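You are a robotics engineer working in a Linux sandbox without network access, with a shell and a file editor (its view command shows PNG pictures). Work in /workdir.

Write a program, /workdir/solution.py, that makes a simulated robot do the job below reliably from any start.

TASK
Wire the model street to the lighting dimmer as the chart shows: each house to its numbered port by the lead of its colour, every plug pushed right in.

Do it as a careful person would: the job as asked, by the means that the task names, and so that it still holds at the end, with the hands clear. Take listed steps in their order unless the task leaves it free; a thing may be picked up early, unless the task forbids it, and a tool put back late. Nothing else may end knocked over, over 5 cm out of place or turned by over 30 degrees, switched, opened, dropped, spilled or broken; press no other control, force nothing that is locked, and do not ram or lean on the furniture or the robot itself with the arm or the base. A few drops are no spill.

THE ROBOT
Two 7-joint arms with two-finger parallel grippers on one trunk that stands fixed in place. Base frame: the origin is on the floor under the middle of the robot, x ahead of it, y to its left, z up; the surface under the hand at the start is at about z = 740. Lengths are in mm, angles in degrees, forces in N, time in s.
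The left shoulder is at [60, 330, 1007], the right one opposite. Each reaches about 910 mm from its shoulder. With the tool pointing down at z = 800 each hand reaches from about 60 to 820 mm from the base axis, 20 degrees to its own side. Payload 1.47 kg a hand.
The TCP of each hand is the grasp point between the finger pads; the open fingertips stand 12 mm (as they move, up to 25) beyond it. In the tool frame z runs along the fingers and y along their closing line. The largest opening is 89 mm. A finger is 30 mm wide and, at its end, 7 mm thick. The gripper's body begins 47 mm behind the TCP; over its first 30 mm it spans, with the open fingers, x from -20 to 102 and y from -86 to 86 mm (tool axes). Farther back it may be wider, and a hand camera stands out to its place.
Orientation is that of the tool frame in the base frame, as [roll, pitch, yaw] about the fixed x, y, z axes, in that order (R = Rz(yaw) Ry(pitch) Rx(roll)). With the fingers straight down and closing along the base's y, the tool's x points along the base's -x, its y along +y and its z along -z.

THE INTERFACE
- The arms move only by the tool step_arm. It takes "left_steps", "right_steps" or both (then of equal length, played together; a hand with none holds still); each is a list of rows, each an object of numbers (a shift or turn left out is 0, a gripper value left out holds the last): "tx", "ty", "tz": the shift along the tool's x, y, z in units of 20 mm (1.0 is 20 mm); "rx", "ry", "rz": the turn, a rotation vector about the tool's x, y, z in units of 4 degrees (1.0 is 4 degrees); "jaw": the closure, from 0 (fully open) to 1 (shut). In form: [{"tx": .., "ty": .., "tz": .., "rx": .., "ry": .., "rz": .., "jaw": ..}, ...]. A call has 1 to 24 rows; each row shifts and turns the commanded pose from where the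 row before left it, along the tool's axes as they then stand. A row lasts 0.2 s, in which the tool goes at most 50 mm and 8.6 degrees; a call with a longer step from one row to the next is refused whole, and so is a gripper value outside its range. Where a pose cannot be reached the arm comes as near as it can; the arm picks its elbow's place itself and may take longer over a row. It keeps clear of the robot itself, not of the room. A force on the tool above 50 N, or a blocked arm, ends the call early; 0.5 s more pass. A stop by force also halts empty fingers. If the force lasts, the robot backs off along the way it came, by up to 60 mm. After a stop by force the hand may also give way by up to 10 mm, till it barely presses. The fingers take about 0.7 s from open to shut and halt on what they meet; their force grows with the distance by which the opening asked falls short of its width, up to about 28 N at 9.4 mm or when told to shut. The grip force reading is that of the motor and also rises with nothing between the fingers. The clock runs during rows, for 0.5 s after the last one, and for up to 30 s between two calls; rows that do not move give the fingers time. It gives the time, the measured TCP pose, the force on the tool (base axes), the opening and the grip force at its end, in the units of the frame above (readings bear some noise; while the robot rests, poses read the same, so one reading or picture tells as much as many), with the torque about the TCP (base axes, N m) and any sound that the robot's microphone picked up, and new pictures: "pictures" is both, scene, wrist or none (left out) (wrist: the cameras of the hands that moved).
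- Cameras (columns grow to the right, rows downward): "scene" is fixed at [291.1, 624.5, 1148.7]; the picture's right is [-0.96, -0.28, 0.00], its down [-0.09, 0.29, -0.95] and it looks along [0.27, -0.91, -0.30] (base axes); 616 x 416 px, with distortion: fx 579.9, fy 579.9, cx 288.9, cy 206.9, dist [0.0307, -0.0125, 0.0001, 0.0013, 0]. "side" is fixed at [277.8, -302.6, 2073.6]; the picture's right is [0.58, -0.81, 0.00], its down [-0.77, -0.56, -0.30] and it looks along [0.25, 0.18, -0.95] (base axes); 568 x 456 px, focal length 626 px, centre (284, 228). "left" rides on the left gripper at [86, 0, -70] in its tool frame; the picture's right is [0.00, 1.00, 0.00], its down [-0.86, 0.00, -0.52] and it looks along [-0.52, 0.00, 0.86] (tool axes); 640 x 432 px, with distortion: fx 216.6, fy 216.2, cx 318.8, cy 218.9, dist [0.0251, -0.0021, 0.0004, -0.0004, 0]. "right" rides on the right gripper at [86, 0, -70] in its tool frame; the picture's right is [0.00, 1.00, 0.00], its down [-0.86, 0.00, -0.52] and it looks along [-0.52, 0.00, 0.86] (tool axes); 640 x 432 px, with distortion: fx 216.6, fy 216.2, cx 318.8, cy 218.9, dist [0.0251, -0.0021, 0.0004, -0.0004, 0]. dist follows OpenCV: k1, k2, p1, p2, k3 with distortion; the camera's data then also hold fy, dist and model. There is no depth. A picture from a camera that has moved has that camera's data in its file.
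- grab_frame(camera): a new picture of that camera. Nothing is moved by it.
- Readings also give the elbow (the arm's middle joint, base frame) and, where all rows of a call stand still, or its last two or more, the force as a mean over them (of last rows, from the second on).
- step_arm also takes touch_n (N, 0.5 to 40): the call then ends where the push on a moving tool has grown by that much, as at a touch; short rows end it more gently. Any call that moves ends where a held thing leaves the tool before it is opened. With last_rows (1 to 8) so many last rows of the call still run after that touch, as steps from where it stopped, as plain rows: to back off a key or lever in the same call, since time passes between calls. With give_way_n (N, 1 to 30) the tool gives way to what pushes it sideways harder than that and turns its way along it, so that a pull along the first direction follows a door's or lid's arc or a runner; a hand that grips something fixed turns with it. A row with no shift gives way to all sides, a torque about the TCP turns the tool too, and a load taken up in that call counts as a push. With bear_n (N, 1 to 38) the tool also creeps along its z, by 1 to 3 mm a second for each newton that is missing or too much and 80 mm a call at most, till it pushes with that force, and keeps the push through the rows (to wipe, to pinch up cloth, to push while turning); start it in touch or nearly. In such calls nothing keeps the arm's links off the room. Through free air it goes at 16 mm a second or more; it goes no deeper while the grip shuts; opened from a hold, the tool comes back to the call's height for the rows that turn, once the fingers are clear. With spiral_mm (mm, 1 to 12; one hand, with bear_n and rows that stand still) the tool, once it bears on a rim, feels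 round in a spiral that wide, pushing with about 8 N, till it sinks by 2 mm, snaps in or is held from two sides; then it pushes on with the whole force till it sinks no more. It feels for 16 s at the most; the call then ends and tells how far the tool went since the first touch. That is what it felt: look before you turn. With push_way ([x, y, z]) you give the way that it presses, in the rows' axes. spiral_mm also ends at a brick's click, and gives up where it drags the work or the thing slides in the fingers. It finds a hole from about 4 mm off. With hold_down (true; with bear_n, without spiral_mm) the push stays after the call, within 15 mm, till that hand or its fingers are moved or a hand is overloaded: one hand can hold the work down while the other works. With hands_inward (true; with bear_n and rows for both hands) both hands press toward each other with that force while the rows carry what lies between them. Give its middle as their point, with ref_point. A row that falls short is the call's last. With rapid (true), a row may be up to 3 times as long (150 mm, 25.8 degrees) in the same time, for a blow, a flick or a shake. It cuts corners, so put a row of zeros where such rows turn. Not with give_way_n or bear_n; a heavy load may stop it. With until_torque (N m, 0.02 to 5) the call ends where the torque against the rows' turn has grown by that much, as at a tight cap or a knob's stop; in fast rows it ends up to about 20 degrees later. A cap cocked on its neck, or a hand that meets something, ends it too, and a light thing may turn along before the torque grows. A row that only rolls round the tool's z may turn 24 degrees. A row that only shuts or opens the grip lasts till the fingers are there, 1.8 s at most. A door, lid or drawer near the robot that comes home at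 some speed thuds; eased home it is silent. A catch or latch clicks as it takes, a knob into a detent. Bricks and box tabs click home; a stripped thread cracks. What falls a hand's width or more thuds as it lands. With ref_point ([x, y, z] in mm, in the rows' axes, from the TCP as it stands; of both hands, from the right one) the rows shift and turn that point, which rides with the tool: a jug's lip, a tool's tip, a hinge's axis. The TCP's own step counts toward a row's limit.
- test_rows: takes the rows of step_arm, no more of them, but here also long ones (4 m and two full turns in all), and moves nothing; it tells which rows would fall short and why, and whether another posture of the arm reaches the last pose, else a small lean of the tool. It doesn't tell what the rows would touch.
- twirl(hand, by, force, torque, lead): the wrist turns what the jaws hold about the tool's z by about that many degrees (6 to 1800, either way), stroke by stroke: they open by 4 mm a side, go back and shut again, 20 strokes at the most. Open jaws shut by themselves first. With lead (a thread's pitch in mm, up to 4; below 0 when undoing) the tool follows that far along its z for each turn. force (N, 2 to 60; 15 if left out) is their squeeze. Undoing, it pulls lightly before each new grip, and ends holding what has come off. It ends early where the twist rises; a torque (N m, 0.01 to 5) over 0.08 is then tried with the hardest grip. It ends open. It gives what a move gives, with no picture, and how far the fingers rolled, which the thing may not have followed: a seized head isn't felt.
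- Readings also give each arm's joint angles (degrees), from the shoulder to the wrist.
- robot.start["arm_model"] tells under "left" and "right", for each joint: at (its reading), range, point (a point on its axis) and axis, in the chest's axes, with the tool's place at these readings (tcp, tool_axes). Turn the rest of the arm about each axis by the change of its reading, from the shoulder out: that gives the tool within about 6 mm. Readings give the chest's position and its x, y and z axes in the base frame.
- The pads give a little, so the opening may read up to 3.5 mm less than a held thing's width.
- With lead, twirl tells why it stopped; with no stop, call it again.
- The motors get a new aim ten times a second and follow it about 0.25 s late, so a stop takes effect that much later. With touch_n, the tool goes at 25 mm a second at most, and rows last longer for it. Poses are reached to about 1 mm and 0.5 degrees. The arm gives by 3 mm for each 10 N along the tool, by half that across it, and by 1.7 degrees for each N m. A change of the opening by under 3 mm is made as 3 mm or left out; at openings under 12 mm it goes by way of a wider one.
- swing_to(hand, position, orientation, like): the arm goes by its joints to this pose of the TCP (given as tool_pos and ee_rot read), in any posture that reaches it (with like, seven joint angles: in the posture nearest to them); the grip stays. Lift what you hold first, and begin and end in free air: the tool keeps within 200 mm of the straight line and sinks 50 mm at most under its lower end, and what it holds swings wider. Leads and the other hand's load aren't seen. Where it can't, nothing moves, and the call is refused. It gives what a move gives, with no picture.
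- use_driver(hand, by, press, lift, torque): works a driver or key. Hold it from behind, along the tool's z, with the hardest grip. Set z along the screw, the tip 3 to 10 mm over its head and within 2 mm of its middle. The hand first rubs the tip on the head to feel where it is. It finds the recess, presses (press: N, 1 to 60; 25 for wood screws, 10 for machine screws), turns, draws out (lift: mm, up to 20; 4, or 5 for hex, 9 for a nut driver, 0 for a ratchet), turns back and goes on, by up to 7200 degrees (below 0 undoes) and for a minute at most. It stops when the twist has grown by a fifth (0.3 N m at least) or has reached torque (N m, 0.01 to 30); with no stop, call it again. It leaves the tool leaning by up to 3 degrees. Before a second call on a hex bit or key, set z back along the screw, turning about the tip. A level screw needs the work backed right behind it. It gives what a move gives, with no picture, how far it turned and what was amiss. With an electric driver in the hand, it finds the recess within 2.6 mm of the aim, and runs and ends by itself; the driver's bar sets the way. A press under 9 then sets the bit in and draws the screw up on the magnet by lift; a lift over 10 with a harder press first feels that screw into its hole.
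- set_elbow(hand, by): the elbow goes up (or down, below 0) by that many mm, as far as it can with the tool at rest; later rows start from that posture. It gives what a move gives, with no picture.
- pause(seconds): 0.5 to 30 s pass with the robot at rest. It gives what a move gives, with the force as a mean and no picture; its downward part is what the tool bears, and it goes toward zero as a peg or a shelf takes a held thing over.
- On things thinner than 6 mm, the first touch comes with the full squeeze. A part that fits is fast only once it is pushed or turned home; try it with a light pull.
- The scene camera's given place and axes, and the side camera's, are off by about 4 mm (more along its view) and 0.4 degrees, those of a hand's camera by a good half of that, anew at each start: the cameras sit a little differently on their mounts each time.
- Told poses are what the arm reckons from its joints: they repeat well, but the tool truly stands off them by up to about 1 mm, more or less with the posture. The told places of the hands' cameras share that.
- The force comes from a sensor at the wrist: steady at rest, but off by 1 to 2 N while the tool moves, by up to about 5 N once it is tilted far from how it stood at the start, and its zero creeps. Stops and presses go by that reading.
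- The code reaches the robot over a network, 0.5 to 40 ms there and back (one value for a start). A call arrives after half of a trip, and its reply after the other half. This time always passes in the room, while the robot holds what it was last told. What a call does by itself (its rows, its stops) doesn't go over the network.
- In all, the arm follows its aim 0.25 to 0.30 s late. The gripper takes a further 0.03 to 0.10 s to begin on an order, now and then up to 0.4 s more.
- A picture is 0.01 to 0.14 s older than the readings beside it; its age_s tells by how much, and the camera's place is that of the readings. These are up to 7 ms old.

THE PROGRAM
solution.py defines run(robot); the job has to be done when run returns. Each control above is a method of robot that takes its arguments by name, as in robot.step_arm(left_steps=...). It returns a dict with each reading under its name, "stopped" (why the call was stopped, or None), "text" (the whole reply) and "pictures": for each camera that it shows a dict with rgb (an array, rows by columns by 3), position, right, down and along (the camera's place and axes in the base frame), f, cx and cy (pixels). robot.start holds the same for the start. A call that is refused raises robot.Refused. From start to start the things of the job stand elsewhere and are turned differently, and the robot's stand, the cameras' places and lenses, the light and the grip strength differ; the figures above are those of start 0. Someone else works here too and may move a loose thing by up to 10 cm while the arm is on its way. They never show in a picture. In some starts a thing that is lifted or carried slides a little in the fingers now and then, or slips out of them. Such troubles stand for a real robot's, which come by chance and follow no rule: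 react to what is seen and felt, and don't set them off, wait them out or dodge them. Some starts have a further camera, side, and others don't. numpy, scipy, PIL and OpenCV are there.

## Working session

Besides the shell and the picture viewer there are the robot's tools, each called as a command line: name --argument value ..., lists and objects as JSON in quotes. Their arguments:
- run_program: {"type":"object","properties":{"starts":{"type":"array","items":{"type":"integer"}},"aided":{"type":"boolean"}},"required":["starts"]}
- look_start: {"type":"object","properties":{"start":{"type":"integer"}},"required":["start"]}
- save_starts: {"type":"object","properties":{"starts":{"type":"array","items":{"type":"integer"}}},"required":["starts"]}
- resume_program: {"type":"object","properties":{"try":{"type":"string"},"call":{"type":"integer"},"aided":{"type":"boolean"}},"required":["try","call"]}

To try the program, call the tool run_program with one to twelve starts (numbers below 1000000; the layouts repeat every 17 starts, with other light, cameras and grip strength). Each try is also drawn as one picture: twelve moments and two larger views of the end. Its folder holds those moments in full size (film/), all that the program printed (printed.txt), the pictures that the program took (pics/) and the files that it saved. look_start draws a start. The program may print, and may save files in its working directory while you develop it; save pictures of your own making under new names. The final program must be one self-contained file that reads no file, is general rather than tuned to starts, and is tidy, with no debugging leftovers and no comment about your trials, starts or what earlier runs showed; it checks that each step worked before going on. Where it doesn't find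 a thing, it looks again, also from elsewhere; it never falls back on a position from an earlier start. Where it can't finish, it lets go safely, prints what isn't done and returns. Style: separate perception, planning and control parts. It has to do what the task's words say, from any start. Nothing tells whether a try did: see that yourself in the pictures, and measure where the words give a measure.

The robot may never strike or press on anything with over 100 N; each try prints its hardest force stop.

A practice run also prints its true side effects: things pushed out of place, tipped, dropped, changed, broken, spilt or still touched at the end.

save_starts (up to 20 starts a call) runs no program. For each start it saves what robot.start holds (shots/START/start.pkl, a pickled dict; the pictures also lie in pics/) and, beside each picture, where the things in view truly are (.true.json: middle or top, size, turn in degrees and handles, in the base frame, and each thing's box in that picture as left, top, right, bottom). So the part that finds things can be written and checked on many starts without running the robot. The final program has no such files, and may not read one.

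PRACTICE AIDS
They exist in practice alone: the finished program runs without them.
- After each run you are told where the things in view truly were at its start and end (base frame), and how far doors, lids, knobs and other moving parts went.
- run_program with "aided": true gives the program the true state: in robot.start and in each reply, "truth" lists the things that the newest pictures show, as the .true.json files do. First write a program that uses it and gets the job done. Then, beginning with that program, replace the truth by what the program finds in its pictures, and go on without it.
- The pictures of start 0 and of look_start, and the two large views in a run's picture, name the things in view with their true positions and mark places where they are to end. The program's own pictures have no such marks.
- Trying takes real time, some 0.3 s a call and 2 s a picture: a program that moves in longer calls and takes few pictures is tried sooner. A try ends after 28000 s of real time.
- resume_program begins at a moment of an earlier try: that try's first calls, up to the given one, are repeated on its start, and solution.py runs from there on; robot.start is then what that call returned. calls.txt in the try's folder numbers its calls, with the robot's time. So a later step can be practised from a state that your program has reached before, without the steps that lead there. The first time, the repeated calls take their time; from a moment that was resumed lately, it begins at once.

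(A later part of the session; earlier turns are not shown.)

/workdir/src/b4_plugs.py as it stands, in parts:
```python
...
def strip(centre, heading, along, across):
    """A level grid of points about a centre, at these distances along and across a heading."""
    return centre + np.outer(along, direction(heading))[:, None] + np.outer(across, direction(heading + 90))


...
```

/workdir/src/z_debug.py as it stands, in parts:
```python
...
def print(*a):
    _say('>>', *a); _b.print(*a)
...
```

run_program --starts '[0,10,13,7]' --aided true

```text
start 0: the program ran to its end; ended at 525 s after 233 calls; force stops 0; side effects: none; picture: runs/015_start0/film.png
truly, at the start (base frame, mm): red lead middle [512.0, 50.0, 742.0]; red jack plug middle [488.0, -77.0, 746.0], turned 159.0 degrees; red jack plug middle [446.0, -60.0, 746.0], turned 159.0 degrees; yellow lead middle [581.0, -378.0, 743.0]; yellow jack plug middle [605.0, -251.0, 746.0], turned -21.0 degrees; yellow jack plug middle [648.0, -268.0, 746.0], turned -21.0 degrees; green lead middle [608.0, -46.0, 742.0]; green jack plug middle [635.0, -173.0, 746.0], turned -178.0 degrees; green jack plug middle [590.0, -174.0, 746.0], turned -178.0 degrees; blue lead middle [546.0, -273.0, 742.0]; blue jack plug middle [482.0, -161.0, 746.0], turned 20.0 degrees; blue jack plug middle [525.0, -146.0, 746.0], turned 20.0 degrees; flat card box inner wall middle [573.0, 194.0, 741.0], turned to 0.0 degrees (shut 90.0, open 0.0); flat card box left front ear middle [467.0, 248.0, 741.0], turned to -0.0 degrees (shut 90.0, open 0.0); flat card box wall top middle [573.0, 221.0, 741.0], turned to -0.0 degrees (shut 90.0, open 0.0); flat card box front wall middle [573.0, 249.0, 741.0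], turned to -0.0 degrees (shut 90.0, open 0.0)
truly, at the end (base frame, mm): red lead middle [561.0, -91.0, 756.0]; red jack plug middle [657.0, 66.0, 774.0], turned -90.0 degrees; red jack plug middle [657.0, -246.0, 774.0], turned -91.0 degrees; yellow lead middle [589.0, -99.0, 763.0]; yellow jack plug middle [657.0, 6.0, 774.0], turned -90.0 degrees; yellow jack plug middle [657.0, -196.0, 774.0], turned -90.0 degrees; green lead middle [555.0, -196.0, 754.0]; green jack plug middle [657.0, -54.0, 774.0], turned -90.0 degrees; green jack plug middle [657.0, -346.0, 774.0], turned -90.0 degrees; blue lead middle [568.0, -226.0, 756.0]; blue jack plug middle [657.0, -114.0, 774.0], turned -90.0 degrees; blue jack plug middle [657.0, -296.0, 774.0], turned -90.0 degrees; wiring chart middle [904.0, -117.0, 873.0], turned -80.0 degrees; flat card box left side middle [467.0, 350.0, 741.0], turned to -0.0 degrees (shut 90.0, open 0.0); flat card box left front ear middle [467.0, 248.0, 741.0], turned to -0.0 degrees (shut 90.0, open 0.0); flat card box left back ear middle [467.0, 451.0, 742.0], turned to -0.0 degrees (shut 90.0, open 0.0)
truly, parts that move: flat card box inner wall turns from 90 (shut) to 0 (open) degrees: 0 at the start, 0 to 0 on the way, 0 at the end; flat card box left front ear turns from 90 (shut) to 0 (open) degrees: -0 at the start, -0 to -0 on the way, -0 at the end; flat card box wall top turns from 90 (shut) to 0 (open) degrees: -0 at the start, -0 to -0 on the way, 0 at the end; flat card box front wall turns from 90 (shut) to 0 (open) degrees: -0 at the start, -0 to -0 on the way, -0 at the end; flat card box left side turns from 90 (shut) to 0 (open) degrees: -0 at the start, -0 to -0 on the way, -0 at the end; flat card box left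 back ear turns from 90 (shut) to 0 (open) degrees: 0 at the start, 0 to 0 on the way, -0 at the end; flat card box left lid wing turns from 90 (shut) to 0 (open) degrees: 0 at the start, 0 to 0 on the way, 0 at the end; flat card box right front ear turns from 90 (shut) to 0 (open) degrees: -0 at the start, -0 to -0 on the way, -0 at the end

start 10: the program ran to its end; ended at 620 s after 331 calls; force stops 0; side effects: none; picture: runs/015_start10/film.png
truly, at the start (base frame, mm): red lead middle [433.0, 42.0, 742.0]; red jack plug middle [409.0, -84.0, 746.0], turned 159.0 degrees; red jack plug middle [366.0, -68.0, 746.0], turned 159.0 degrees; yellow lead middle [513.0, -287.0, 743.0]; yellow jack plug middle [509.0, -157.0, 746.0], turned -14.0 degrees; yellow jack plug middle [555.0, -166.0, 746.0], turned -6.0 degrees; green lead middle [529.0, 48.0, 742.0]; green jack plug middle [536.0, -83.0, 746.0], turned 163.0 degrees; green jack plug middle [493.0, -70.0, 746.0], turned 163.0 degrees; blue lead middle [505.0, -355.0, 743.0]; blue jack plug middle [470.0, -233.0, 746.0], turned 6.0 degrees; blue jack plug middle [515.0, -225.0, 746.0], turned -2.0 degrees; flat card box inner wall middle [473.0, 194.0, 741.0], turned to 0.0 degrees (shut 90.0, open 0.0); flat card box wall top middle [473.0, 221.0, 741.0], turned to -0.0 degrees (shut 90.0, open 0.0); flat card box front wall middle [473.0, 249.0, 741.0], turned to -0.0 degrees (shut 90.0, open 0.0); flat card box left front ear middle [367.0, 248.0, 741.0], turned to -0.0 degrees (shut 90.0, open 0.0)
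truly, at the end (base frame, mm): red lead middle [463.0, -91.0, 755.0]; red jack plug middle [557.0, 66.0, 774.0], turned -90.0 degrees; red jack plug middle [557.0, -246.0, 774.0], turned -90.0 degrees; yellow lead middle [527.0, -128.0, 752.0]; yellow jack plug middle [557.0, -196.0, 774.0], turned -90.0 degrees; yellow jack plug middle [557.0, 6.0, 774.0], turned -89.0 degrees; green lead middle [497.0, -164.0, 755.0]; green jack plug middle [557.0, -54.0, 774.0], turned -90.0 degrees; green jack plug middle [557.0, -346.0, 774.0], turned -88.0 degrees; blue lead middle [477.0, -233.0, 755.0]; blue jack plug middle [557.0, -296.0, 774.0], turned -90.0 degrees; blue jack plug middle [557.0, -114.0, 774.0], turned -90.0 degrees; wiring chart middle [757.0, -73.0, 873.0], turned -89.0 degrees; flat card box left side middle [367.0, 350.0, 741.0], turned to -0.0 degrees (shut 90.0, open 0.0); flat card box left front ear middle [367.0, 248.0, 741.0], turned to 0.0 degrees (shut 90.0, open 0.0); flat card box left back ear middle [367.0, 451.0, 741.0], turned to -0.0 degrees (shut 90.0, open 0.0)
truly, parts that move: flat card box inner wall turns from 90 (shut) to 0 (open) degrees: 0 at the start, 0 to 0 on the way, 0 at the end; flat card box wall top turns from 90 (shut) to 0 (open) degrees: -0 at the start, -0 to -0 on the way, 0 at the end; flat card box front wall turns from 90 (shut) to 0 (open) degrees: -0 at the start, -0 to -0 on the way, -0 at the end; flat card box left front ear turns from 90 (shut) to 0 (open) degrees: -0 at the start, -0 to -0 on the way, 0 at the end; flat card box left side turns from 90 (shut) to 0 (open) degrees: -0 at the start, -0 to -0 on the way, -0 at the end; flat card box left back ear turns from 90 (shut) to 0 (open) degrees: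 0 at the start, 0 to 0 on the way, -0 at the end; flat card box right front ear turns from 90 (shut) to 0 (open) degrees: -0 at the start, -0 to -0 on the way, 0 at the end

start 13: the program ran to its end; ended at 555 s after 243 calls; force stops 0; side effects: none; picture: runs/015_start13/film.png
truly, at the start (base frame, mm): red lead middle [467.0, 107.0, 742.0]; red jack plug middle [505.0, -17.0, 746.0], turned -173.0 degrees; red jack plug middle [459.0, -22.0, 746.0], turned -173.0 degrees; yellow lead middle [622.0, -296.0, 742.0]; yellow jack plug middle [617.0, -167.0, 746.0], turned -7.0 degrees; yellow jack plug middle [661.0, -173.0, 746.0], turned -7.0 degrees; green lead middle [597.0, 56.0, 742.0]; green jack plug middle [622.0, -74.0, 746.0], turned 169.0 degrees; green jack plug middle [578.0, -66.0, 746.0], turned 169.0 degrees; blue lead middle [397.0, -361.0, 728.0]; blue jack plug middle [432.0, -238.0, 746.0], turned -32.0 degrees; blue jack plug middle [473.0, -263.0, 746.0], turned -32.0 degrees; flat card box left front ear middle [467.0, 248.0, 741.0], turned to -0.0 degrees (shut 90.0, open 0.0); flat card box inner wall middle [573.0, 194.0, 741.0], turned to 0.0 degrees (shut 90.0, open 0.0); flat card box wall top middle [573.0, 221.0, 741.0], turned to -0.0 degrees (shut 90.0, open 0.0)
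truly, at the end (base frame, mm): red lead middle [561.0, -93.0, 756.0]; red jack plug middle [657.0, 66.0, 774.0], turned -90.0 degrees; red jack plug middle [657.0, -246.0, 774.0], turned -90.0 degrees; yellow lead middle [570.0, -97.0, 758.0]; yellow jack plug middle [657.0, 6.0, 774.0], turned -90.0 degrees; yellow jack plug middle [657.0, -196.0, 774.0], turned -90.0 degrees; green lead middle [595.0, -213.0, 755.0]; green jack plug middle [657.0, -54.0, 774.0], turned -90.0 degrees; green jack plug middle [657.0, -346.0, 774.0], turned -90.0 degrees; blue lead middle [552.0, -209.0, 757.0]; blue jack plug middle [657.0, -114.0, 774.0], turned -90.0 degrees; blue jack plug middle [657.0, -296.0, 774.0], turned -90.0 degrees; wiring chart middle [939.0, -96.0, 873.0], turned -101.0 degrees; flat card box left side middle [467.0, 350.0, 741.0], turned to -0.0 degrees (shut 90.0, open 0.0); flat card box left front ear middle [467.0, 248.0, 741.0], turned to 0.0 degrees (shut 90.0, open 0.0); flat card box left back ear middle [467.0, 451.0, 741.0], turned to -0.0 degrees (shut 90.0, open 0.0)
truly, parts that move: flat card box left front ear turns from 90 (shut) to 0 (open) degrees: -0 at the start, -0 to -0 on the way, 0 at the end; flat card box inner wall turns from 90 (shut) to 0 (open) degrees: 0 at the start, 0 to 0 on the way, 0 at the end; flat card box wall top turns from 90 (shut) to 0 (open) degrees: -0 at the start, -0 to -0 on the way, 0 at the end; flat card box left side turns from 90 (shut) to 0 (open) degrees: -0 at the start, -0 to -0 on the way, -0 at the end; flat card box left back ear turns from 90 (shut) to 0 (open) degrees: 0 at the start, 0 to 0 on the way, -0 at the end; flat card box left lid wing turns from 90 (shut) to 0 (open) degrees: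 0 at the start, 0 to 0 on the way, 0 at the end; flat card box front wall turns from 90 (shut) to 0 (open) degrees: -0 at the start, -0 to -0 on the way, -0 at the end; flat card box right front ear turns from 90 (shut) to 0 (open) degrees: -0 at the start, -0 to -0 on the way, 0 at the end

start 7: the program ran to its end; ended at 486 s after 220 calls; force stops 0; side effects: none; picture: runs/015_start7/film.png
truly, at the start (base frame, mm): red lead middle [540.0, 80.0, 743.0]; red jack plug middle [514.0, -47.0, 746.0], turned 158.0 degrees; red jack plug middle [471.0, -27.0, 746.0], turned 160.0 degrees; yellow lead middle [562.0, -421.0, 743.0]; yellow jack plug middle [549.0, -294.0, 746.0], turned -26.0 degrees; yellow jack plug middle [589.0, -313.0, 746.0], turned -26.0 degrees; green lead middle [502.0, 53.0, 743.0]; green jack plug middle [602.0, -31.0, 746.0], turned -141.0 degrees; green jack plug middle [566.0, -58.0, 746.0], turned -143.0 degrees; blue lead middle [601.0, -339.0, 742.0]; blue jack plug middle [582.0, -211.0, 746.0], turned -2.0 degrees; blue jack plug middle [628.0, -212.0, 746.0], turned -2.0 degrees; flat card box inner wall middle [573.0, 194.0, 741.0], turned to 0.0 degrees (shut 90.0, open 0.0); flat card box left front ear middle [467.0, 248.0, 741.0], turned to -0.0 degrees (shut 90.0, open 0.0); flat card box wall top middle [573.0, 221.0, 741.0], turned to -0.0 degrees (shut 90.0, open 0.0); flat card box front wall middle [573.0, 249.0, 741.0], turned to -0.0 degrees (shut 90.0, open 0.0)
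truly, at the end (base frame, mm): red lead middle [604.0, -77.0, 756.0]; red jack plug middle [657.0, -246.0, 774.0], turned -90.0 degrees; red jack plug middle [657.0, 66.0, 774.0], turned -90.0 degrees; yellow lead middle [584.0, -87.0, 759.0]; yellow jack plug middle [657.0, -196.0, 774.0], turned -90.0 degrees; yellow jack plug middle [657.0, 6.0, 774.0], turned -90.0 degrees; green lead middle [557.0, -200.0, 752.0]; green jack plug middle [657.0, -54.0, 774.0], turned -90.0 degrees; green jack plug middle [657.0, -346.0, 774.0], turned -90.0 degrees; blue lead middle [543.0, -226.0, 751.0]; blue jack plug middle [657.0, -114.0, 774.0], turned -90.0 degrees; blue jack plug middle [657.0, -296.0, 774.0], turned -90.0 degrees; wiring chart middle [917.0, -225.0, 873.0], turned -101.0 degrees; flat card box left side middle [467.0, 350.0, 741.0], turned to -0.0 degrees (shut 90.0, open 0.0); flat card box left front ear middle [467.0, 248.0, 741.0], turned to -0.0 degrees (shut 90.0, open 0.0); flat card box left back ear middle [467.0, 451.0, 741.0], turned to 0.0 degrees (shut 90.0, open 0.0)
truly, parts that move: flat card box inner wall turns from 90 (shut) to 0 (open) degrees: 0 at the start, 0 to 0 on the way, 0 at the end; flat card box left front ear turns from 90 (shut) to 0 (open) degrees: -0 at the start, -0 to -0 on the way, -0 at the end; flat card box wall top turns from 90 (shut) to 0 (open) degrees: -0 at the start, -0 to -0 on the way, -0 at the end; flat card box front wall turns from 90 (shut) to 0 (open) degrees: -0 at the start, -0 to -0 on the way, -0 at the end; flat card box left side turns from 90 (shut) to 0 (open) degrees: -0 at the start, -0 to -0 on the way, -0 at the end; flat card box left back ear turns from 90 (shut) to 0 (open) degrees: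 0 at the start, 0 to 0 on the way, 0 at the end; flat card box left lid wing turns from 90 (shut) to 0 (open) degrees: 0 at the start, 0 to 0 on the way, 0 at the end; flat card box right front ear turns from 90 (shut) to 0 (open) degrees: -0 at the start, -0 to -0 on the way, -0 at the end
```

```bash
cd /workdir && cat > sm.py <<'E'
# compact per-run summary
import sys,re,glob
for d in sorted(glob.glob(f'/workdir/runs/{sys.argv[1]}_start{sys.argv[2] if len(sys.argv)>2 else "*"}')):
    out=[]; gaps=[]; mx=0; t=0
    for l in open(d+'/trace.txt'):
        m=re.match(r'# approach \[(\w)\w+\[.*?q([\d.]+), G\[([^]]*)\] o(\d+) w(\d+) (\w+) (\w+) e(-?\d+) c([\d.]+), \[\w+->\[[\d.]+, ([-\d.]+).*?\], (-?\d+), ([-\d.]+)\]',l)
        if m:
            lean=float(m[3].split(',')[5]); out.append(f'| {m[1]}'+('' if m[7]=='firm' else f':L{m[5]}'+('hi' if m[6]=='high' else ''))+(f' l{lean:.0f}' if abs(lean)>10 else '')+(f' e{m[8]}' if m[8] not in('0','-0') else '')+(f' t{float(m[12]):.0f}' if abs(float(m[12]))>180 and m[7]=='firm' else '')); y=float(m[10])
        elif l.startswith('# grip False'): out.append('short')
        elif l.startswith('# free_spot'): out.append(re.sub(r' |, 0\]','',l[12:].strip().replace(', 0]',']')))
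        elif l.startswith('# press '): out.append(f'>{y:.0f}' if 'True' in l else 'NOSNAP')
        elif l.startswith('# press_on'): out.append('SH:'+l.split()[2])
        elif l.startswith('>>'): out.append('!'+l[3:].strip().replace('Trying again: ',''))
        elif l.startswith('# fit_seated'): m=re.search(r'q([-\d.]+), ([-\d.]+)',l); gaps.append(f'{float(m[2]):.1f}'+(f'(q{m[1]})' if float(m[1])<0.8 else ''))
        elif 'Error' in l: out.append(l.strip())
        elif l.startswith('   .') or l.startswith('   SWING'):
            w=l.split()[1]
            if 'spiral' in l or 'SANK' in l or 'sank' in l: out.append('spiral')
            if 'passed its limit' in l: out.append('FORCE:'+w)
            if 'OUT OF REACH' in l: out.append('REACH:'+w)
            if 'left the tool' in l: out.append('left:'+w)
            if 'TOUCH' in l and w in('rise','slide','carry'): out.append('touch:'+w)
            for h in re.findall(r"heard: ?([^']*)'",l):
                if 'snap' not in h: out.append('heard:'+h[:20])
            t=l.split()[2]
    print(d.split('/')[-1],t,' '.join(out),'\n   gaps',' '.join(gaps))
E
python3 sm.py 015; grep -h heard runs/015_start0/trace.txt | head -2 | cut -c1-250
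```

```text
015_start0 525.5 REACH:park_other_hand | y:L12 l-25 [-18,-12] | g l20 spiral >-54 | y l-15 >-196 | y >6 [-18 | g >-346 | b >-296 | r spiral >66 [-24,-12] | b t242 >-114 | r >-246 
   gaps 0.1 0.4 1.5 0.7 -0.1 -0.3 -0.2 -0.2
015_start10 620.4 REACH:park_other_hand | g l20 >-56 | y:L26 [-30,66] touch:slide | y l-20 t278 spiral >4 | g spiral NOSNAP left:press_on_shoulder NOSNAP SH:False | b >-298 | y:L4 e-16 [-24,6] | y >-197 | b:L26 [-126,-6] touch:slide | b l-15 >-115 | r >64 | r >-247 NOSNAP SH:False >-247 SH:True 
   gaps -0.2 -0.5 1.3 0.9 -0.1 -0.1(q0.67) 6.1 0.5 -0.5 -0.3 1.4 0.8 -0.0 -0.3(q0.63) 0.8 0.8 -0.2 0.0 1.7 0.8 -0.4 -0.7(q0.63) 0.5 0.1
015_start13 554.7 REACH:park_other_hand | y:L26 [-30,-72] touch:slide | y l-20 spiral >-196 | g >-54 | y:L12 [-12,12] | y t302 >6 | g:L12 [6,-24] | g t-280 >-346 | r >66 | b >-296 | r >-246 | b t301 >-114 
   gaps 0.2 0.7 1.6 1.5 0.1 -0.4(q0.76) 0.8 0.3
015_start7 486.0 REACH:park_other_hand | b l-15 spiral >-296 | g >-54 | b >-114 | g >-346 | y:L4 [-108,-30] | y:L4 e-13 [-36,-42] | y >-196 | r >-246 | r >66 | y t230 >6 
   gaps -0.2 0.0 0.8 0.1 0.3 -0.1 1.0 0.8
   . step 119.7 [648.1, -53.7, 796.0, -0.1, -0.3, 0.1] F [-20, -3, 3] g 28.4 op 12.4 q [6, 50, 28, 77, -24, 59, -142]  ['heard: snap']
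   . step 162.0 [648.0, -195.8, 796.0, -0.3, -0.3, 0.2] F [-12, -2, 2] g 28.3 op 12.4 q [56, 57, -60, 90, 53, 65, 164]  ['heard: snap']
```

```bash
cd /workdir && wc -l src/*.py && cat src/a_head.py src/c1_arm.py
```

```text
  145 src/a_head.py
  144 src/b1_view.py
   88 src/b2_sockets.py
  122 src/b3_chart.py
  200 src/b4_plugs.py
   83 src/c1_arm.py
  107 src/c2_room.py
  179 src/c3_grasps.py
   79 src/d1_hand.py
  158 src/d2_moves.py
  268 src/e1_job.py
   76 src/z_debug.py
 1649 total
"""Wire the model street to the lighting dimmer as the chart shows.

The right hand does the work and its camera does all the looking; the left hand is parked.
It finds the two rows of sockets, reads the chart against their labels, and then takes one
plug after the other from the table and pushes it home, looking afresh before each.

Parts: geometry, perception, planning, control, the job.
Lengths are in mm and angles in degrees, in the base frame unless said otherwise.
A pose is [x, y, z, heading, pitch, lean]; see `orientation`.
"""
import itertools
from dataclasses import dataclass
from functools import cached_property

import cv2
import numpy as np
from scipy.ndimage import gaussian_filter, map_coordinates, maximum_filter
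from scipy.optimize import least_squares
from scipy.spatial.transform import Rotation

# ======================================================================================
# Geometry
# ======================================================================================

TABLE_Z = 740.0
UP = np.array([0.0, 0.0, 1.0])
FINGERS_DOWN = np.diag([-1.0, 1.0, -1.0])

FULL_OPENING = 88.7
FINGER_HALF_WIDTH = 15.0
FINGER_THICKNESS = 7.0

# A jack plug along its own axis, from its middle: boot, body, pin.
BOOT_END, BODY_BACK, BODY_FRONT, PIN_TIP = -25.0, -15.0, 11.0, 25.0
BODY_RADIUS, PIN_RADIUS, CORD_RADIUS = 6.0, 1.75, 2.0
BOOT_RADII = (2.6, 3.6)

RING_RADIUS, HOLE_RADIUS = 7.0, 2.3


def unit(vector):
    return vector / np.linalg.norm(vector, axis=-1, keepdims=True)


def wrap(angle):
    return (angle + 180.0) % 360.0 - 180.0


def direction(heading, tilt=0.0):
    heading, tilt = np.radians(heading), np.radians(tilt)
    return np.array([np.cos(heading) * np.cos(tilt), np.sin(heading) * np.cos(tilt), np.sin(tilt)])


def heading_of(vector):
    return float(np.degrees(np.arctan2(vector[1], vector[0])))


def orientation(pose):
    """The tool's axes at a pose, or at many.

    With all angles 0 the fingers point down and the tool's front (its -x, away from the
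    camera) looks along the base's x. Heading turns the front about the vertical, pitch swings
    the fingers forward, and lean tips the wrist to the right.
    """
    angles = np.asarray(pose, float)[..., 3:] * [1, -1, 1]
    turns = Rotation.from_euler("ZYX", angles.reshape(-1, 3), degrees=True).as_matrix()
    return (turns @ FINGERS_DOWN).reshape(angles.shape[:-1] + (3, 3))


def make_pose(position, heading=0.0, pitch=0.0, lean=0.0):
    return np.array([*position, heading, pitch, lean], float)


def pose_from_axes(position, axes):
    angles = Rotation.from_matrix(axes @ FINGERS_DOWN).as_euler("ZYX", degrees=True)
    return make_pose(position, *(angles * [1, -1, 1]))


def shifted(pose, shift):
    return pose + [*shift, 0, 0, 0]


def backed_off(pose, distance):
    """The pose drawn back along the fingers."""
    return shifted(pose, -distance * orientation(pose)[:, 2])


def densify(waypoints, stride, turn=7.5):
    """Poses through the waypoints, at most stride mm and turn degrees apart."""
    poses = [waypoints[0]]
    for a, b in zip(waypoints, waypoints[1:]):
        count = max(1, np.linalg.norm((b - a)[:3]) / stride, np.linalg.norm((b - a)[3:]) / turn)
        poses.extend(np.linspace(a, b, int(np.ceil(count)) + 1)[1:])
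    return np.array(poses)


def fingertip_depth(opening):
    """How far the fingertips stand beyond the TCP: they swing on an arc as they close."""
    return np.sqrt(55.0 ** 2 - (opening / 2 - 8.9) ** 2) - 30.04


def box_corners(xs, ys, zs):
    return np.array(list(itertools.product(xs, ys, zs)), float)


@dataclass
class Plug:
    colour: str
    centre: np.ndarray
    heading: float      # where the pin points
    tilt: float = 0.0   # pin up
    quality: float = 0.0

    @property
    def axis(self):
        return direction(self.heading, self.tilt)

    def point(self, along):
        return self.centre + np.multiply.outer(along, self.axis)


@dataclass
class Socket:
    centre: np.ndarray
    heading: float      # the way in

    @property
    def inward(self):
        return direction(self.heading)

    @property
    def left(self):
        return direction(self.heading + 90)

    def plug(self, colour, gap=0.0):
        """A plug in this socket, with a gap between its body and the face."""
        return Plug(colour, self.centre - (BODY_FRONT + gap) * self.inward, self.heading)


class Trouble(Exception):
    """A step did not work out."""


class Stuck(Exception):
    """The job cannot go on."""


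# ======================================================================================
# Planning
# ======================================================================================

def lack(value, wanted, scale):
    """A cost that grows as a value falls short of what is wanted."""
    return (np.maximum(0, wanted - value) / scale) ** 2


class Arm:
    """The arm's kinematics, worked for many postures at once."""

    LEVER = 300.0  # mm that weigh as much as one radian

    def __init__(self, start, hand):
        model = start["arm_model"][hand]
        origin, chest = np.array(start["chest position"]), np.array(start["chest axes"])
        self.zero = np.array(model["at"])
        self.limits = np.array(model["range"])
        self.points = np.array(model["point"]) @ chest + origin
        self.axes = unit(np.array(model["axis"]) @ chest)
        self.tcp = np.array(model["tcp"]) @ chest + origin
        self.tool = (np.array(model["tool_axes"]) @ chest).T

    def forward(self, joints):
        """TCP, tool axes, and a point on and the direction of each joint's axis."""
        count = len(joints)
        vectors = np.radians(joints - self.zero)[..., None] * self.axes
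        turns = Rotation.from_rotvec(vectors.reshape(-1, 3)).as_matrix().reshape(count, 7, 3, 3)
        turn, shift = np.tile(np.eye(3), (count, 1, 1)), np.zeros((count, 3))
        points, axes = np.empty((2, count, 7, 3))
        for j in range(7):
            points[:, j] = turn @ self.points[j] + shift
            axes[:, j] = turn @ self.axes[j]
            turn = turn @ turns[:, j]
            shift = points[:, j] - turn @ self.points[j]
        return turn @ self.tcp + shift, turn @ self.tool, points, axes

    def converge(self, joints, poses, rounds):
        """Least-motion steps toward the poses, as the robot takes them. Also gives the misses."""
        wanted = orientation(poses)
        for _ in range(rounds):
            tcp, tool, points, axes = self.forward(joints)
            twist = Rotation.from_matrix(wanted @ tool.transpose(0, 2, 1)).as_rotvec()
            error = np.hstack([(poses[..., :3] - tcp) / self.LEVER, twist])
            jacobian = np.dstack([np.cross(axes, tcp[:, None] - points) / self.LEVER, axes])
            gram = jacobian.transpose(0, 2, 1) @ jacobian + 1e-4 * np.eye(6)
            step = np.degrees(jacobian @ np.linalg.solve(gram, error[..., None]))[..., 0]
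            joints = joints + step / np.maximum(1, np.abs(step).max(1, keepdims=True) / 25)
        return joints, np.linalg.norm(error, axis=1) * self.LEVER

    def postures(self, pose):
        """Elbow-up postures that reach the pose, with the elbow swung to various sides."""
        seeds = np.array([[-side * 0.6, 30, side, 100, -side * 0.3, 60, roll]
                          for side in range(-120, 121, 12) for roll in (-90, 90)], float)
        joints, miss = self.converge(seeds, np.tile(pose, (len(seeds), 1)), 30)
        joints = wrap(joints[miss < 1])
        _, distinct = np.unique(np.round(joints / 8), axis=0, return_index=True)
        return joints[distinct]

    def follow(self, joints, paths):
        """The joints along each path of poses, and the worst miss on it."""
        track, worst = [], np.zeros(len(joints))
        for step in range(paths.shape[1]):
            joints, miss = self.converge(joints, paths[:, step], 3)
            track.append(joints)
            worst = np.maximum(worst, miss)
        return np.stack(track, 1), worst

    def strain(self, joints, wall):
        """Cost of postures: near a joint's end, stretched, elbow low, or near the wall at y = wall."""
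        flat = joints.reshape(-1, 7)
        _, _, points, axes = self.forward(flat)
        ys, hinge = points[..., 1], axes[:, 3, 1]
        elbow_housing = ys[:, 3] - 122 * hinge - 50 * np.sqrt(np.maximum(0, 1 - hinge ** 2))
        room = np.min([elbow_housing, ys[:, 2] - 60, ys[:, 3] - 60, ys[:, 5] - 100], 0) - wall
        margin = np.minimum(flat - self.limits[:, 0], self.limits[:, 1] - flat).min(1)
        cost = lack(margin, 14, 8) + lack(room, 40, 20) + 100 * ((margin < 2) | (room < 10))
        cost += lack(points[:, 3, 2], 1130, 50) + lack(flat[:, 3], 60, 15) + lack(flat[:, 5], 25, 10)
        cost += lack(-np.abs(flat[:, 0]), -80, 20) + (flat[:, 4] / 90) ** 2
        return cost.reshape(joints.shape[:-1])
```

```bash
cd /workdir && cat src/d1_hand.py src/d2_moves.py
```

```text
# ======================================================================================
# Control
# ======================================================================================

def make_row(shift, turn=(0, 0, 0)):
    """A row for step_arm from a shift and a rotation vector in the tool frame."""
    return dict(zip(("tx", "ty", "tz", "rx", "ry", "rz"), map(float, [*np.divide(shift, 20), *np.divide(turn, 4)])))


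class Hand:
    """One arm with its gripper and camera."""

    def __init__(self, robot, side):
        self.robot, self.side, self.state = robot, side, robot.start
        self.arm = Arm(robot.start, side)
        self.mount, self.white = CAMERA_MOUNT, np.ones(3)
        self.heard = ""

    def reading(self, name):
        return np.array(self.state[f"{self.side}_{name}"], float)

    @property
    def axes(self):
        return Rotation.from_euler("xyz", self.reading("ee_rot"), degrees=True).as_matrix()

    @property
    def pose(self):
        return pose_from_axes(self.reading("tool_pos"), self.axes)

    @property
    def joints(self):
        return self.reading("joint angles")

    @property
    def opening(self):
        return float(self.reading("opening"))

    def run_rows(self, rows, **options):
        """Play the rows; tells whether they were stopped early."""
        for first in range(0, len(rows), 24):
            self.state = self.robot.step_arm(**{f"{self.side}_steps": rows[first:first + 24]}, **options)
            self.heard += str(self.state.get("heard", ""))
            if self.state["stopped"]:
                return True
        return False

    def move(self, *waypoints, stride=45.0, opening=None, settle=1, **options):
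        """Go straight through the poses; tells whether the move was stopped early."""
        start = self.pose
        start[3] = waypoints[0][3] + wrap(start[3] - waypoints[0][3])
        poses = densify([start, *waypoints], stride)
        axes = orientation(poses[:-1])
        shifts = np.einsum("nij,ni->nj", axes, np.diff(poses[:, :3], axis=0))
        turns = Rotation.from_matrix(axes.transpose(0, 2, 1) @ orientation(poses[1:])).as_rotvec(degrees=True)
        rows = [make_row(shift, turn) for shift, turn in zip(shifts, turns)]
        if opening is not None:
            rows[0]["jaw"] = 1 - opening / FULL_OPENING
        return self.run_rows(rows + [{}] * settle, **options)

    def set_opening(self, opening):
        self.run_rows([{"jaw": 1 - opening / FULL_OPENING}])

    def swing(self, pose, joints):
        angles = Rotation.from_matrix(orientation(pose)).as_euler("xyz", degrees=True)
        self.state = self.robot.swing_to(hand=self.side, position=pose[:3].tolist(),
                                         orientation=angles.tolist(), like=joints.tolist())

    def picture(self):
        """A new picture, with the TCP, the tool's axes and the opening at which it is taken."""
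        image = self.robot.grab_frame(camera=self.side)["pictures"][self.side]
        return image, self.reading("tool_pos"), self.axes, self.opening

    def view(self, picture):
        return View(*picture, self.mount, self.white)

    def look(self):
        return self.view(self.picture())


def take_way(hand, way, pose):
    if way.posture is not None:
        hand.swing(pose, way.posture)
        stopped = hand.state["stopped"]
    else:
        start = hand.pose
        start[3] = pose[3] - way.turn
        stopped = hand.move(*np.linspace(start, pose, 4)[1:])
    if stopped or np.linalg.norm((hand.pose - pose)[:3]) > 15:
        raise Trouble("the arm did not get to where it should")


def travel(hand, room, *route):
    """Go through free air along a route of poses, in a posture that suits all of it."""
    take_way(hand, plan_way(hand.arm, room, hand.joints, hand.pose, [route])[0], route[0])
    if len(route) > 1 and hand.move(*route[1:]):
        raise Trouble("the arm met something on its way")


def rise(hand, room):
    """Draw back along the fingers and go up to the height for travelling, minding any pull on them."""
    if hand.pose[2] > TRAVEL_Z - 50:
        return
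    lifted, upright = lifting_poses(hand.pose, room)
    top = at_height(upright, TRAVEL_Z - 45)
    stopped = hand.move(*([lifted] if hand.pose[2] < CARRY_Z else []), top, stride=20, touch_n=6, settle=0)
    for twist in (0, 120, -120, 240, -240):
        if not stopped:
            return
        slack = at_height(upright, max(hand.pose[2] - 50, CARRY_Z - 20))  # a cord hangs on a finger: unwind it
        hand.move(slack, slack + [0, 0, 0, twist, 0, 0], touch_n=10, opening=WORK_OPENING)
        stopped = hand.move(at_height(hand.pose, top[2]), stride=20, touch_n=6, settle=0)
    if stopped:
        raise Stuck("a cord is caught on the fingers")


def grip(hand, grasp):
    """From above a grasp, feel down to it and shut the fingers. Tells whether they got all the way down."""
    above = backed_off(grasp.pose, (hand.pose - grasp.pose)[2] / -orientation(grasp.pose)[2, 2])
    if hand.move(above, backed_off(grasp.pose, 40), backed_off(grasp.pose, 16), stride=25, opening=grasp.opening):
        raise Trouble("the fingers met something above the plug")
    hand.move(backed_off(grasp.pose, -3 * grasp.by_touch), stride=2, touch_n=3)
    shortfall = (grasp.pose - hand.pose)[:3] @ hand.axes[:, 2]
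    if shortfall > (6 if grasp.by_touch and grasp.width > 2 * CORD_RADIUS else 3):
        raise Trouble("the fingers landed on something")
    sinking = (grasp.opening - grasp.width) / 2 * np.tan(np.radians(abs(grasp.pose[5])))  # the lower tip rises as it shuts
    hand.run_rows([{"tz": sinking / 20}, {"jaw": 1.0}, {}])
    if hand.opening > grasp.width + 3:
        raise Trouble("the fingers hold more than they should")
    return shortfall < 2.5


def holds_plug(hand):
    """Whether the fingers are shut on a plug's body and nothing else."""
    return abs(hand.opening - 2 * BODY_RADIUS + 0.5) < 1.8


def carry(hand, *waypoints):
    """Move a held plug, stopping as soon as its cord pulls."""
    stopped = hand.move(*waypoints, stride=20, touch_n=8)
    if stopped:
        hand.run_rows([{}] * 3)
    if not holds_plug(hand):
        raise Trouble("the plug has slipped from the fingers")
    if stopped:
        raise Trouble("the cord has caught on something")


def slide(hand, grasp, shift):
    """Move what the fingers pinch a short way: out from under other cords first, then over them if it may lift."""
    start = escaped(shifted(hand.pose, 0.7 * grasp.lifts * UP), grasp)
    hop = 16 * grasp.lifts * UP
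    hand.move(start, shifted(start, hop), shifted(start, hop + shift), shifted(start, shift + hop / 4), stride=8, touch_n=8)


def lay_down(hand, shift):
    """Lower the held plug to the table, this far from where it is, and stop as it touches."""
    down = at_height(make_pose(hand.pose[:3] + shift, hand.pose[3]), TABLE_Z + fingertip_depth(hand.opening) - 3)
    if not hand.move(at_height(down, max(hand.pose[2], down[2] + 25)), at_height(down, down[2] + 18), stride=20, touch_n=10):
        hand.move(down, stride=2.5, touch_n=3)


class Plugging:
    """One plug being pushed into one socket, by feel. Begin it with the hand touching nothing."""

    def __init__(self, hand, socket, hold, lean):
        self.hand, self.socket, self.hold, self.lean = hand, socket, hold, lean
        self.rest_force = hand.reading("wrist_force")
        hand.heard = ""

    def pose(self, depth):
        return plugging_pose(self.socket, self.hold, self.lean, depth)

    @property
    def tip(self):
        return self.hand.pose[:3] + self.hand.axes @ pin_in_tool(self.hold)

    @property
    def depth(self):
        return (self.tip - self.socket.centre) @ self.socket.inward

    @property
    def force(self):
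        return self.hand.reading("wrist_force") - self.rest_force

    @property
    def push(self):
        return -self.force @ self.socket.inward

    @property
    def snapped(self):
        return "snap" in self.hand.heard

    def find_hole(self):
        """Bring the pin into the socket's mouth, feeling round for it if it meets the rim."""
        self.hand.move(self.pose(-6), self.pose(10), stride=3, touch_n=5)
        for reach in (3, 6):
            if self.depth < 4:
                way = (self.socket.inward @ self.hand.axes).tolist()
                self.hand.run_rows([{}] * 3, bear_n=8, spiral_mm=reach, push_way=way)
        if self.depth < 4:
            raise Trouble("the pin did not find the hole")

    def step(self, wanted_push):
        """One step toward a push, giving way to side forces and keeping the plug straight."""
        hand, socket = self.hand, self.socket
        shift = np.clip(0.4 * (wanted_push - self.push), -6, 2.5) * socket.inward
        shift += np.clip(0.12 * self.force @ socket.left, -1, 1) * socket.left + np.clip(0.25 * self.force[2], -1.5, 1.5) * UP
        turn = 0.7 * Rotation.from_matrix(hand.axes.T @ orientation(self.pose(0))).as_rotvec(degrees=True)
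        hand.run_rows([make_row(shift @ hand.axes, np.clip(turn, -2, 2))], ref_point=pin_in_tool(self.hold).tolist())

    def press(self, most):
        """Push till the plug snaps home, slides in the fingers or takes the most force; then ease off.

        Tells whether it is home.
        """
        for _ in range(24):
            if self.snapped or self.push > most or self.depth > PIN_LENGTH + 2.5:
                break
            self.step(most + 4)
        home = self.snapped or (self.push > most and self.hand.opening < 11 and abs(self.depth - PIN_LENGTH) < 2)
        if self.snapped:
            self.step(most)
        for _ in range(6):
            if self.push > 3:
                self.step(0)
        return home

    def press_on_shoulder(self):
        """Push a plug that is part way in by the back of its body, where it cannot slide."""
        self.hand.set_opening(20)
        self.hold = SHOULDER_HOLD
        self.hand.move(self.pose(2), stride=8)
        self.hand.set_opening(2 * BOOT_RADII[1] + 1.5)
        self.hand.move(self.pose(PIN_LENGTH + 4), stride=2, touch_n=5)
        return self.press(40)
```

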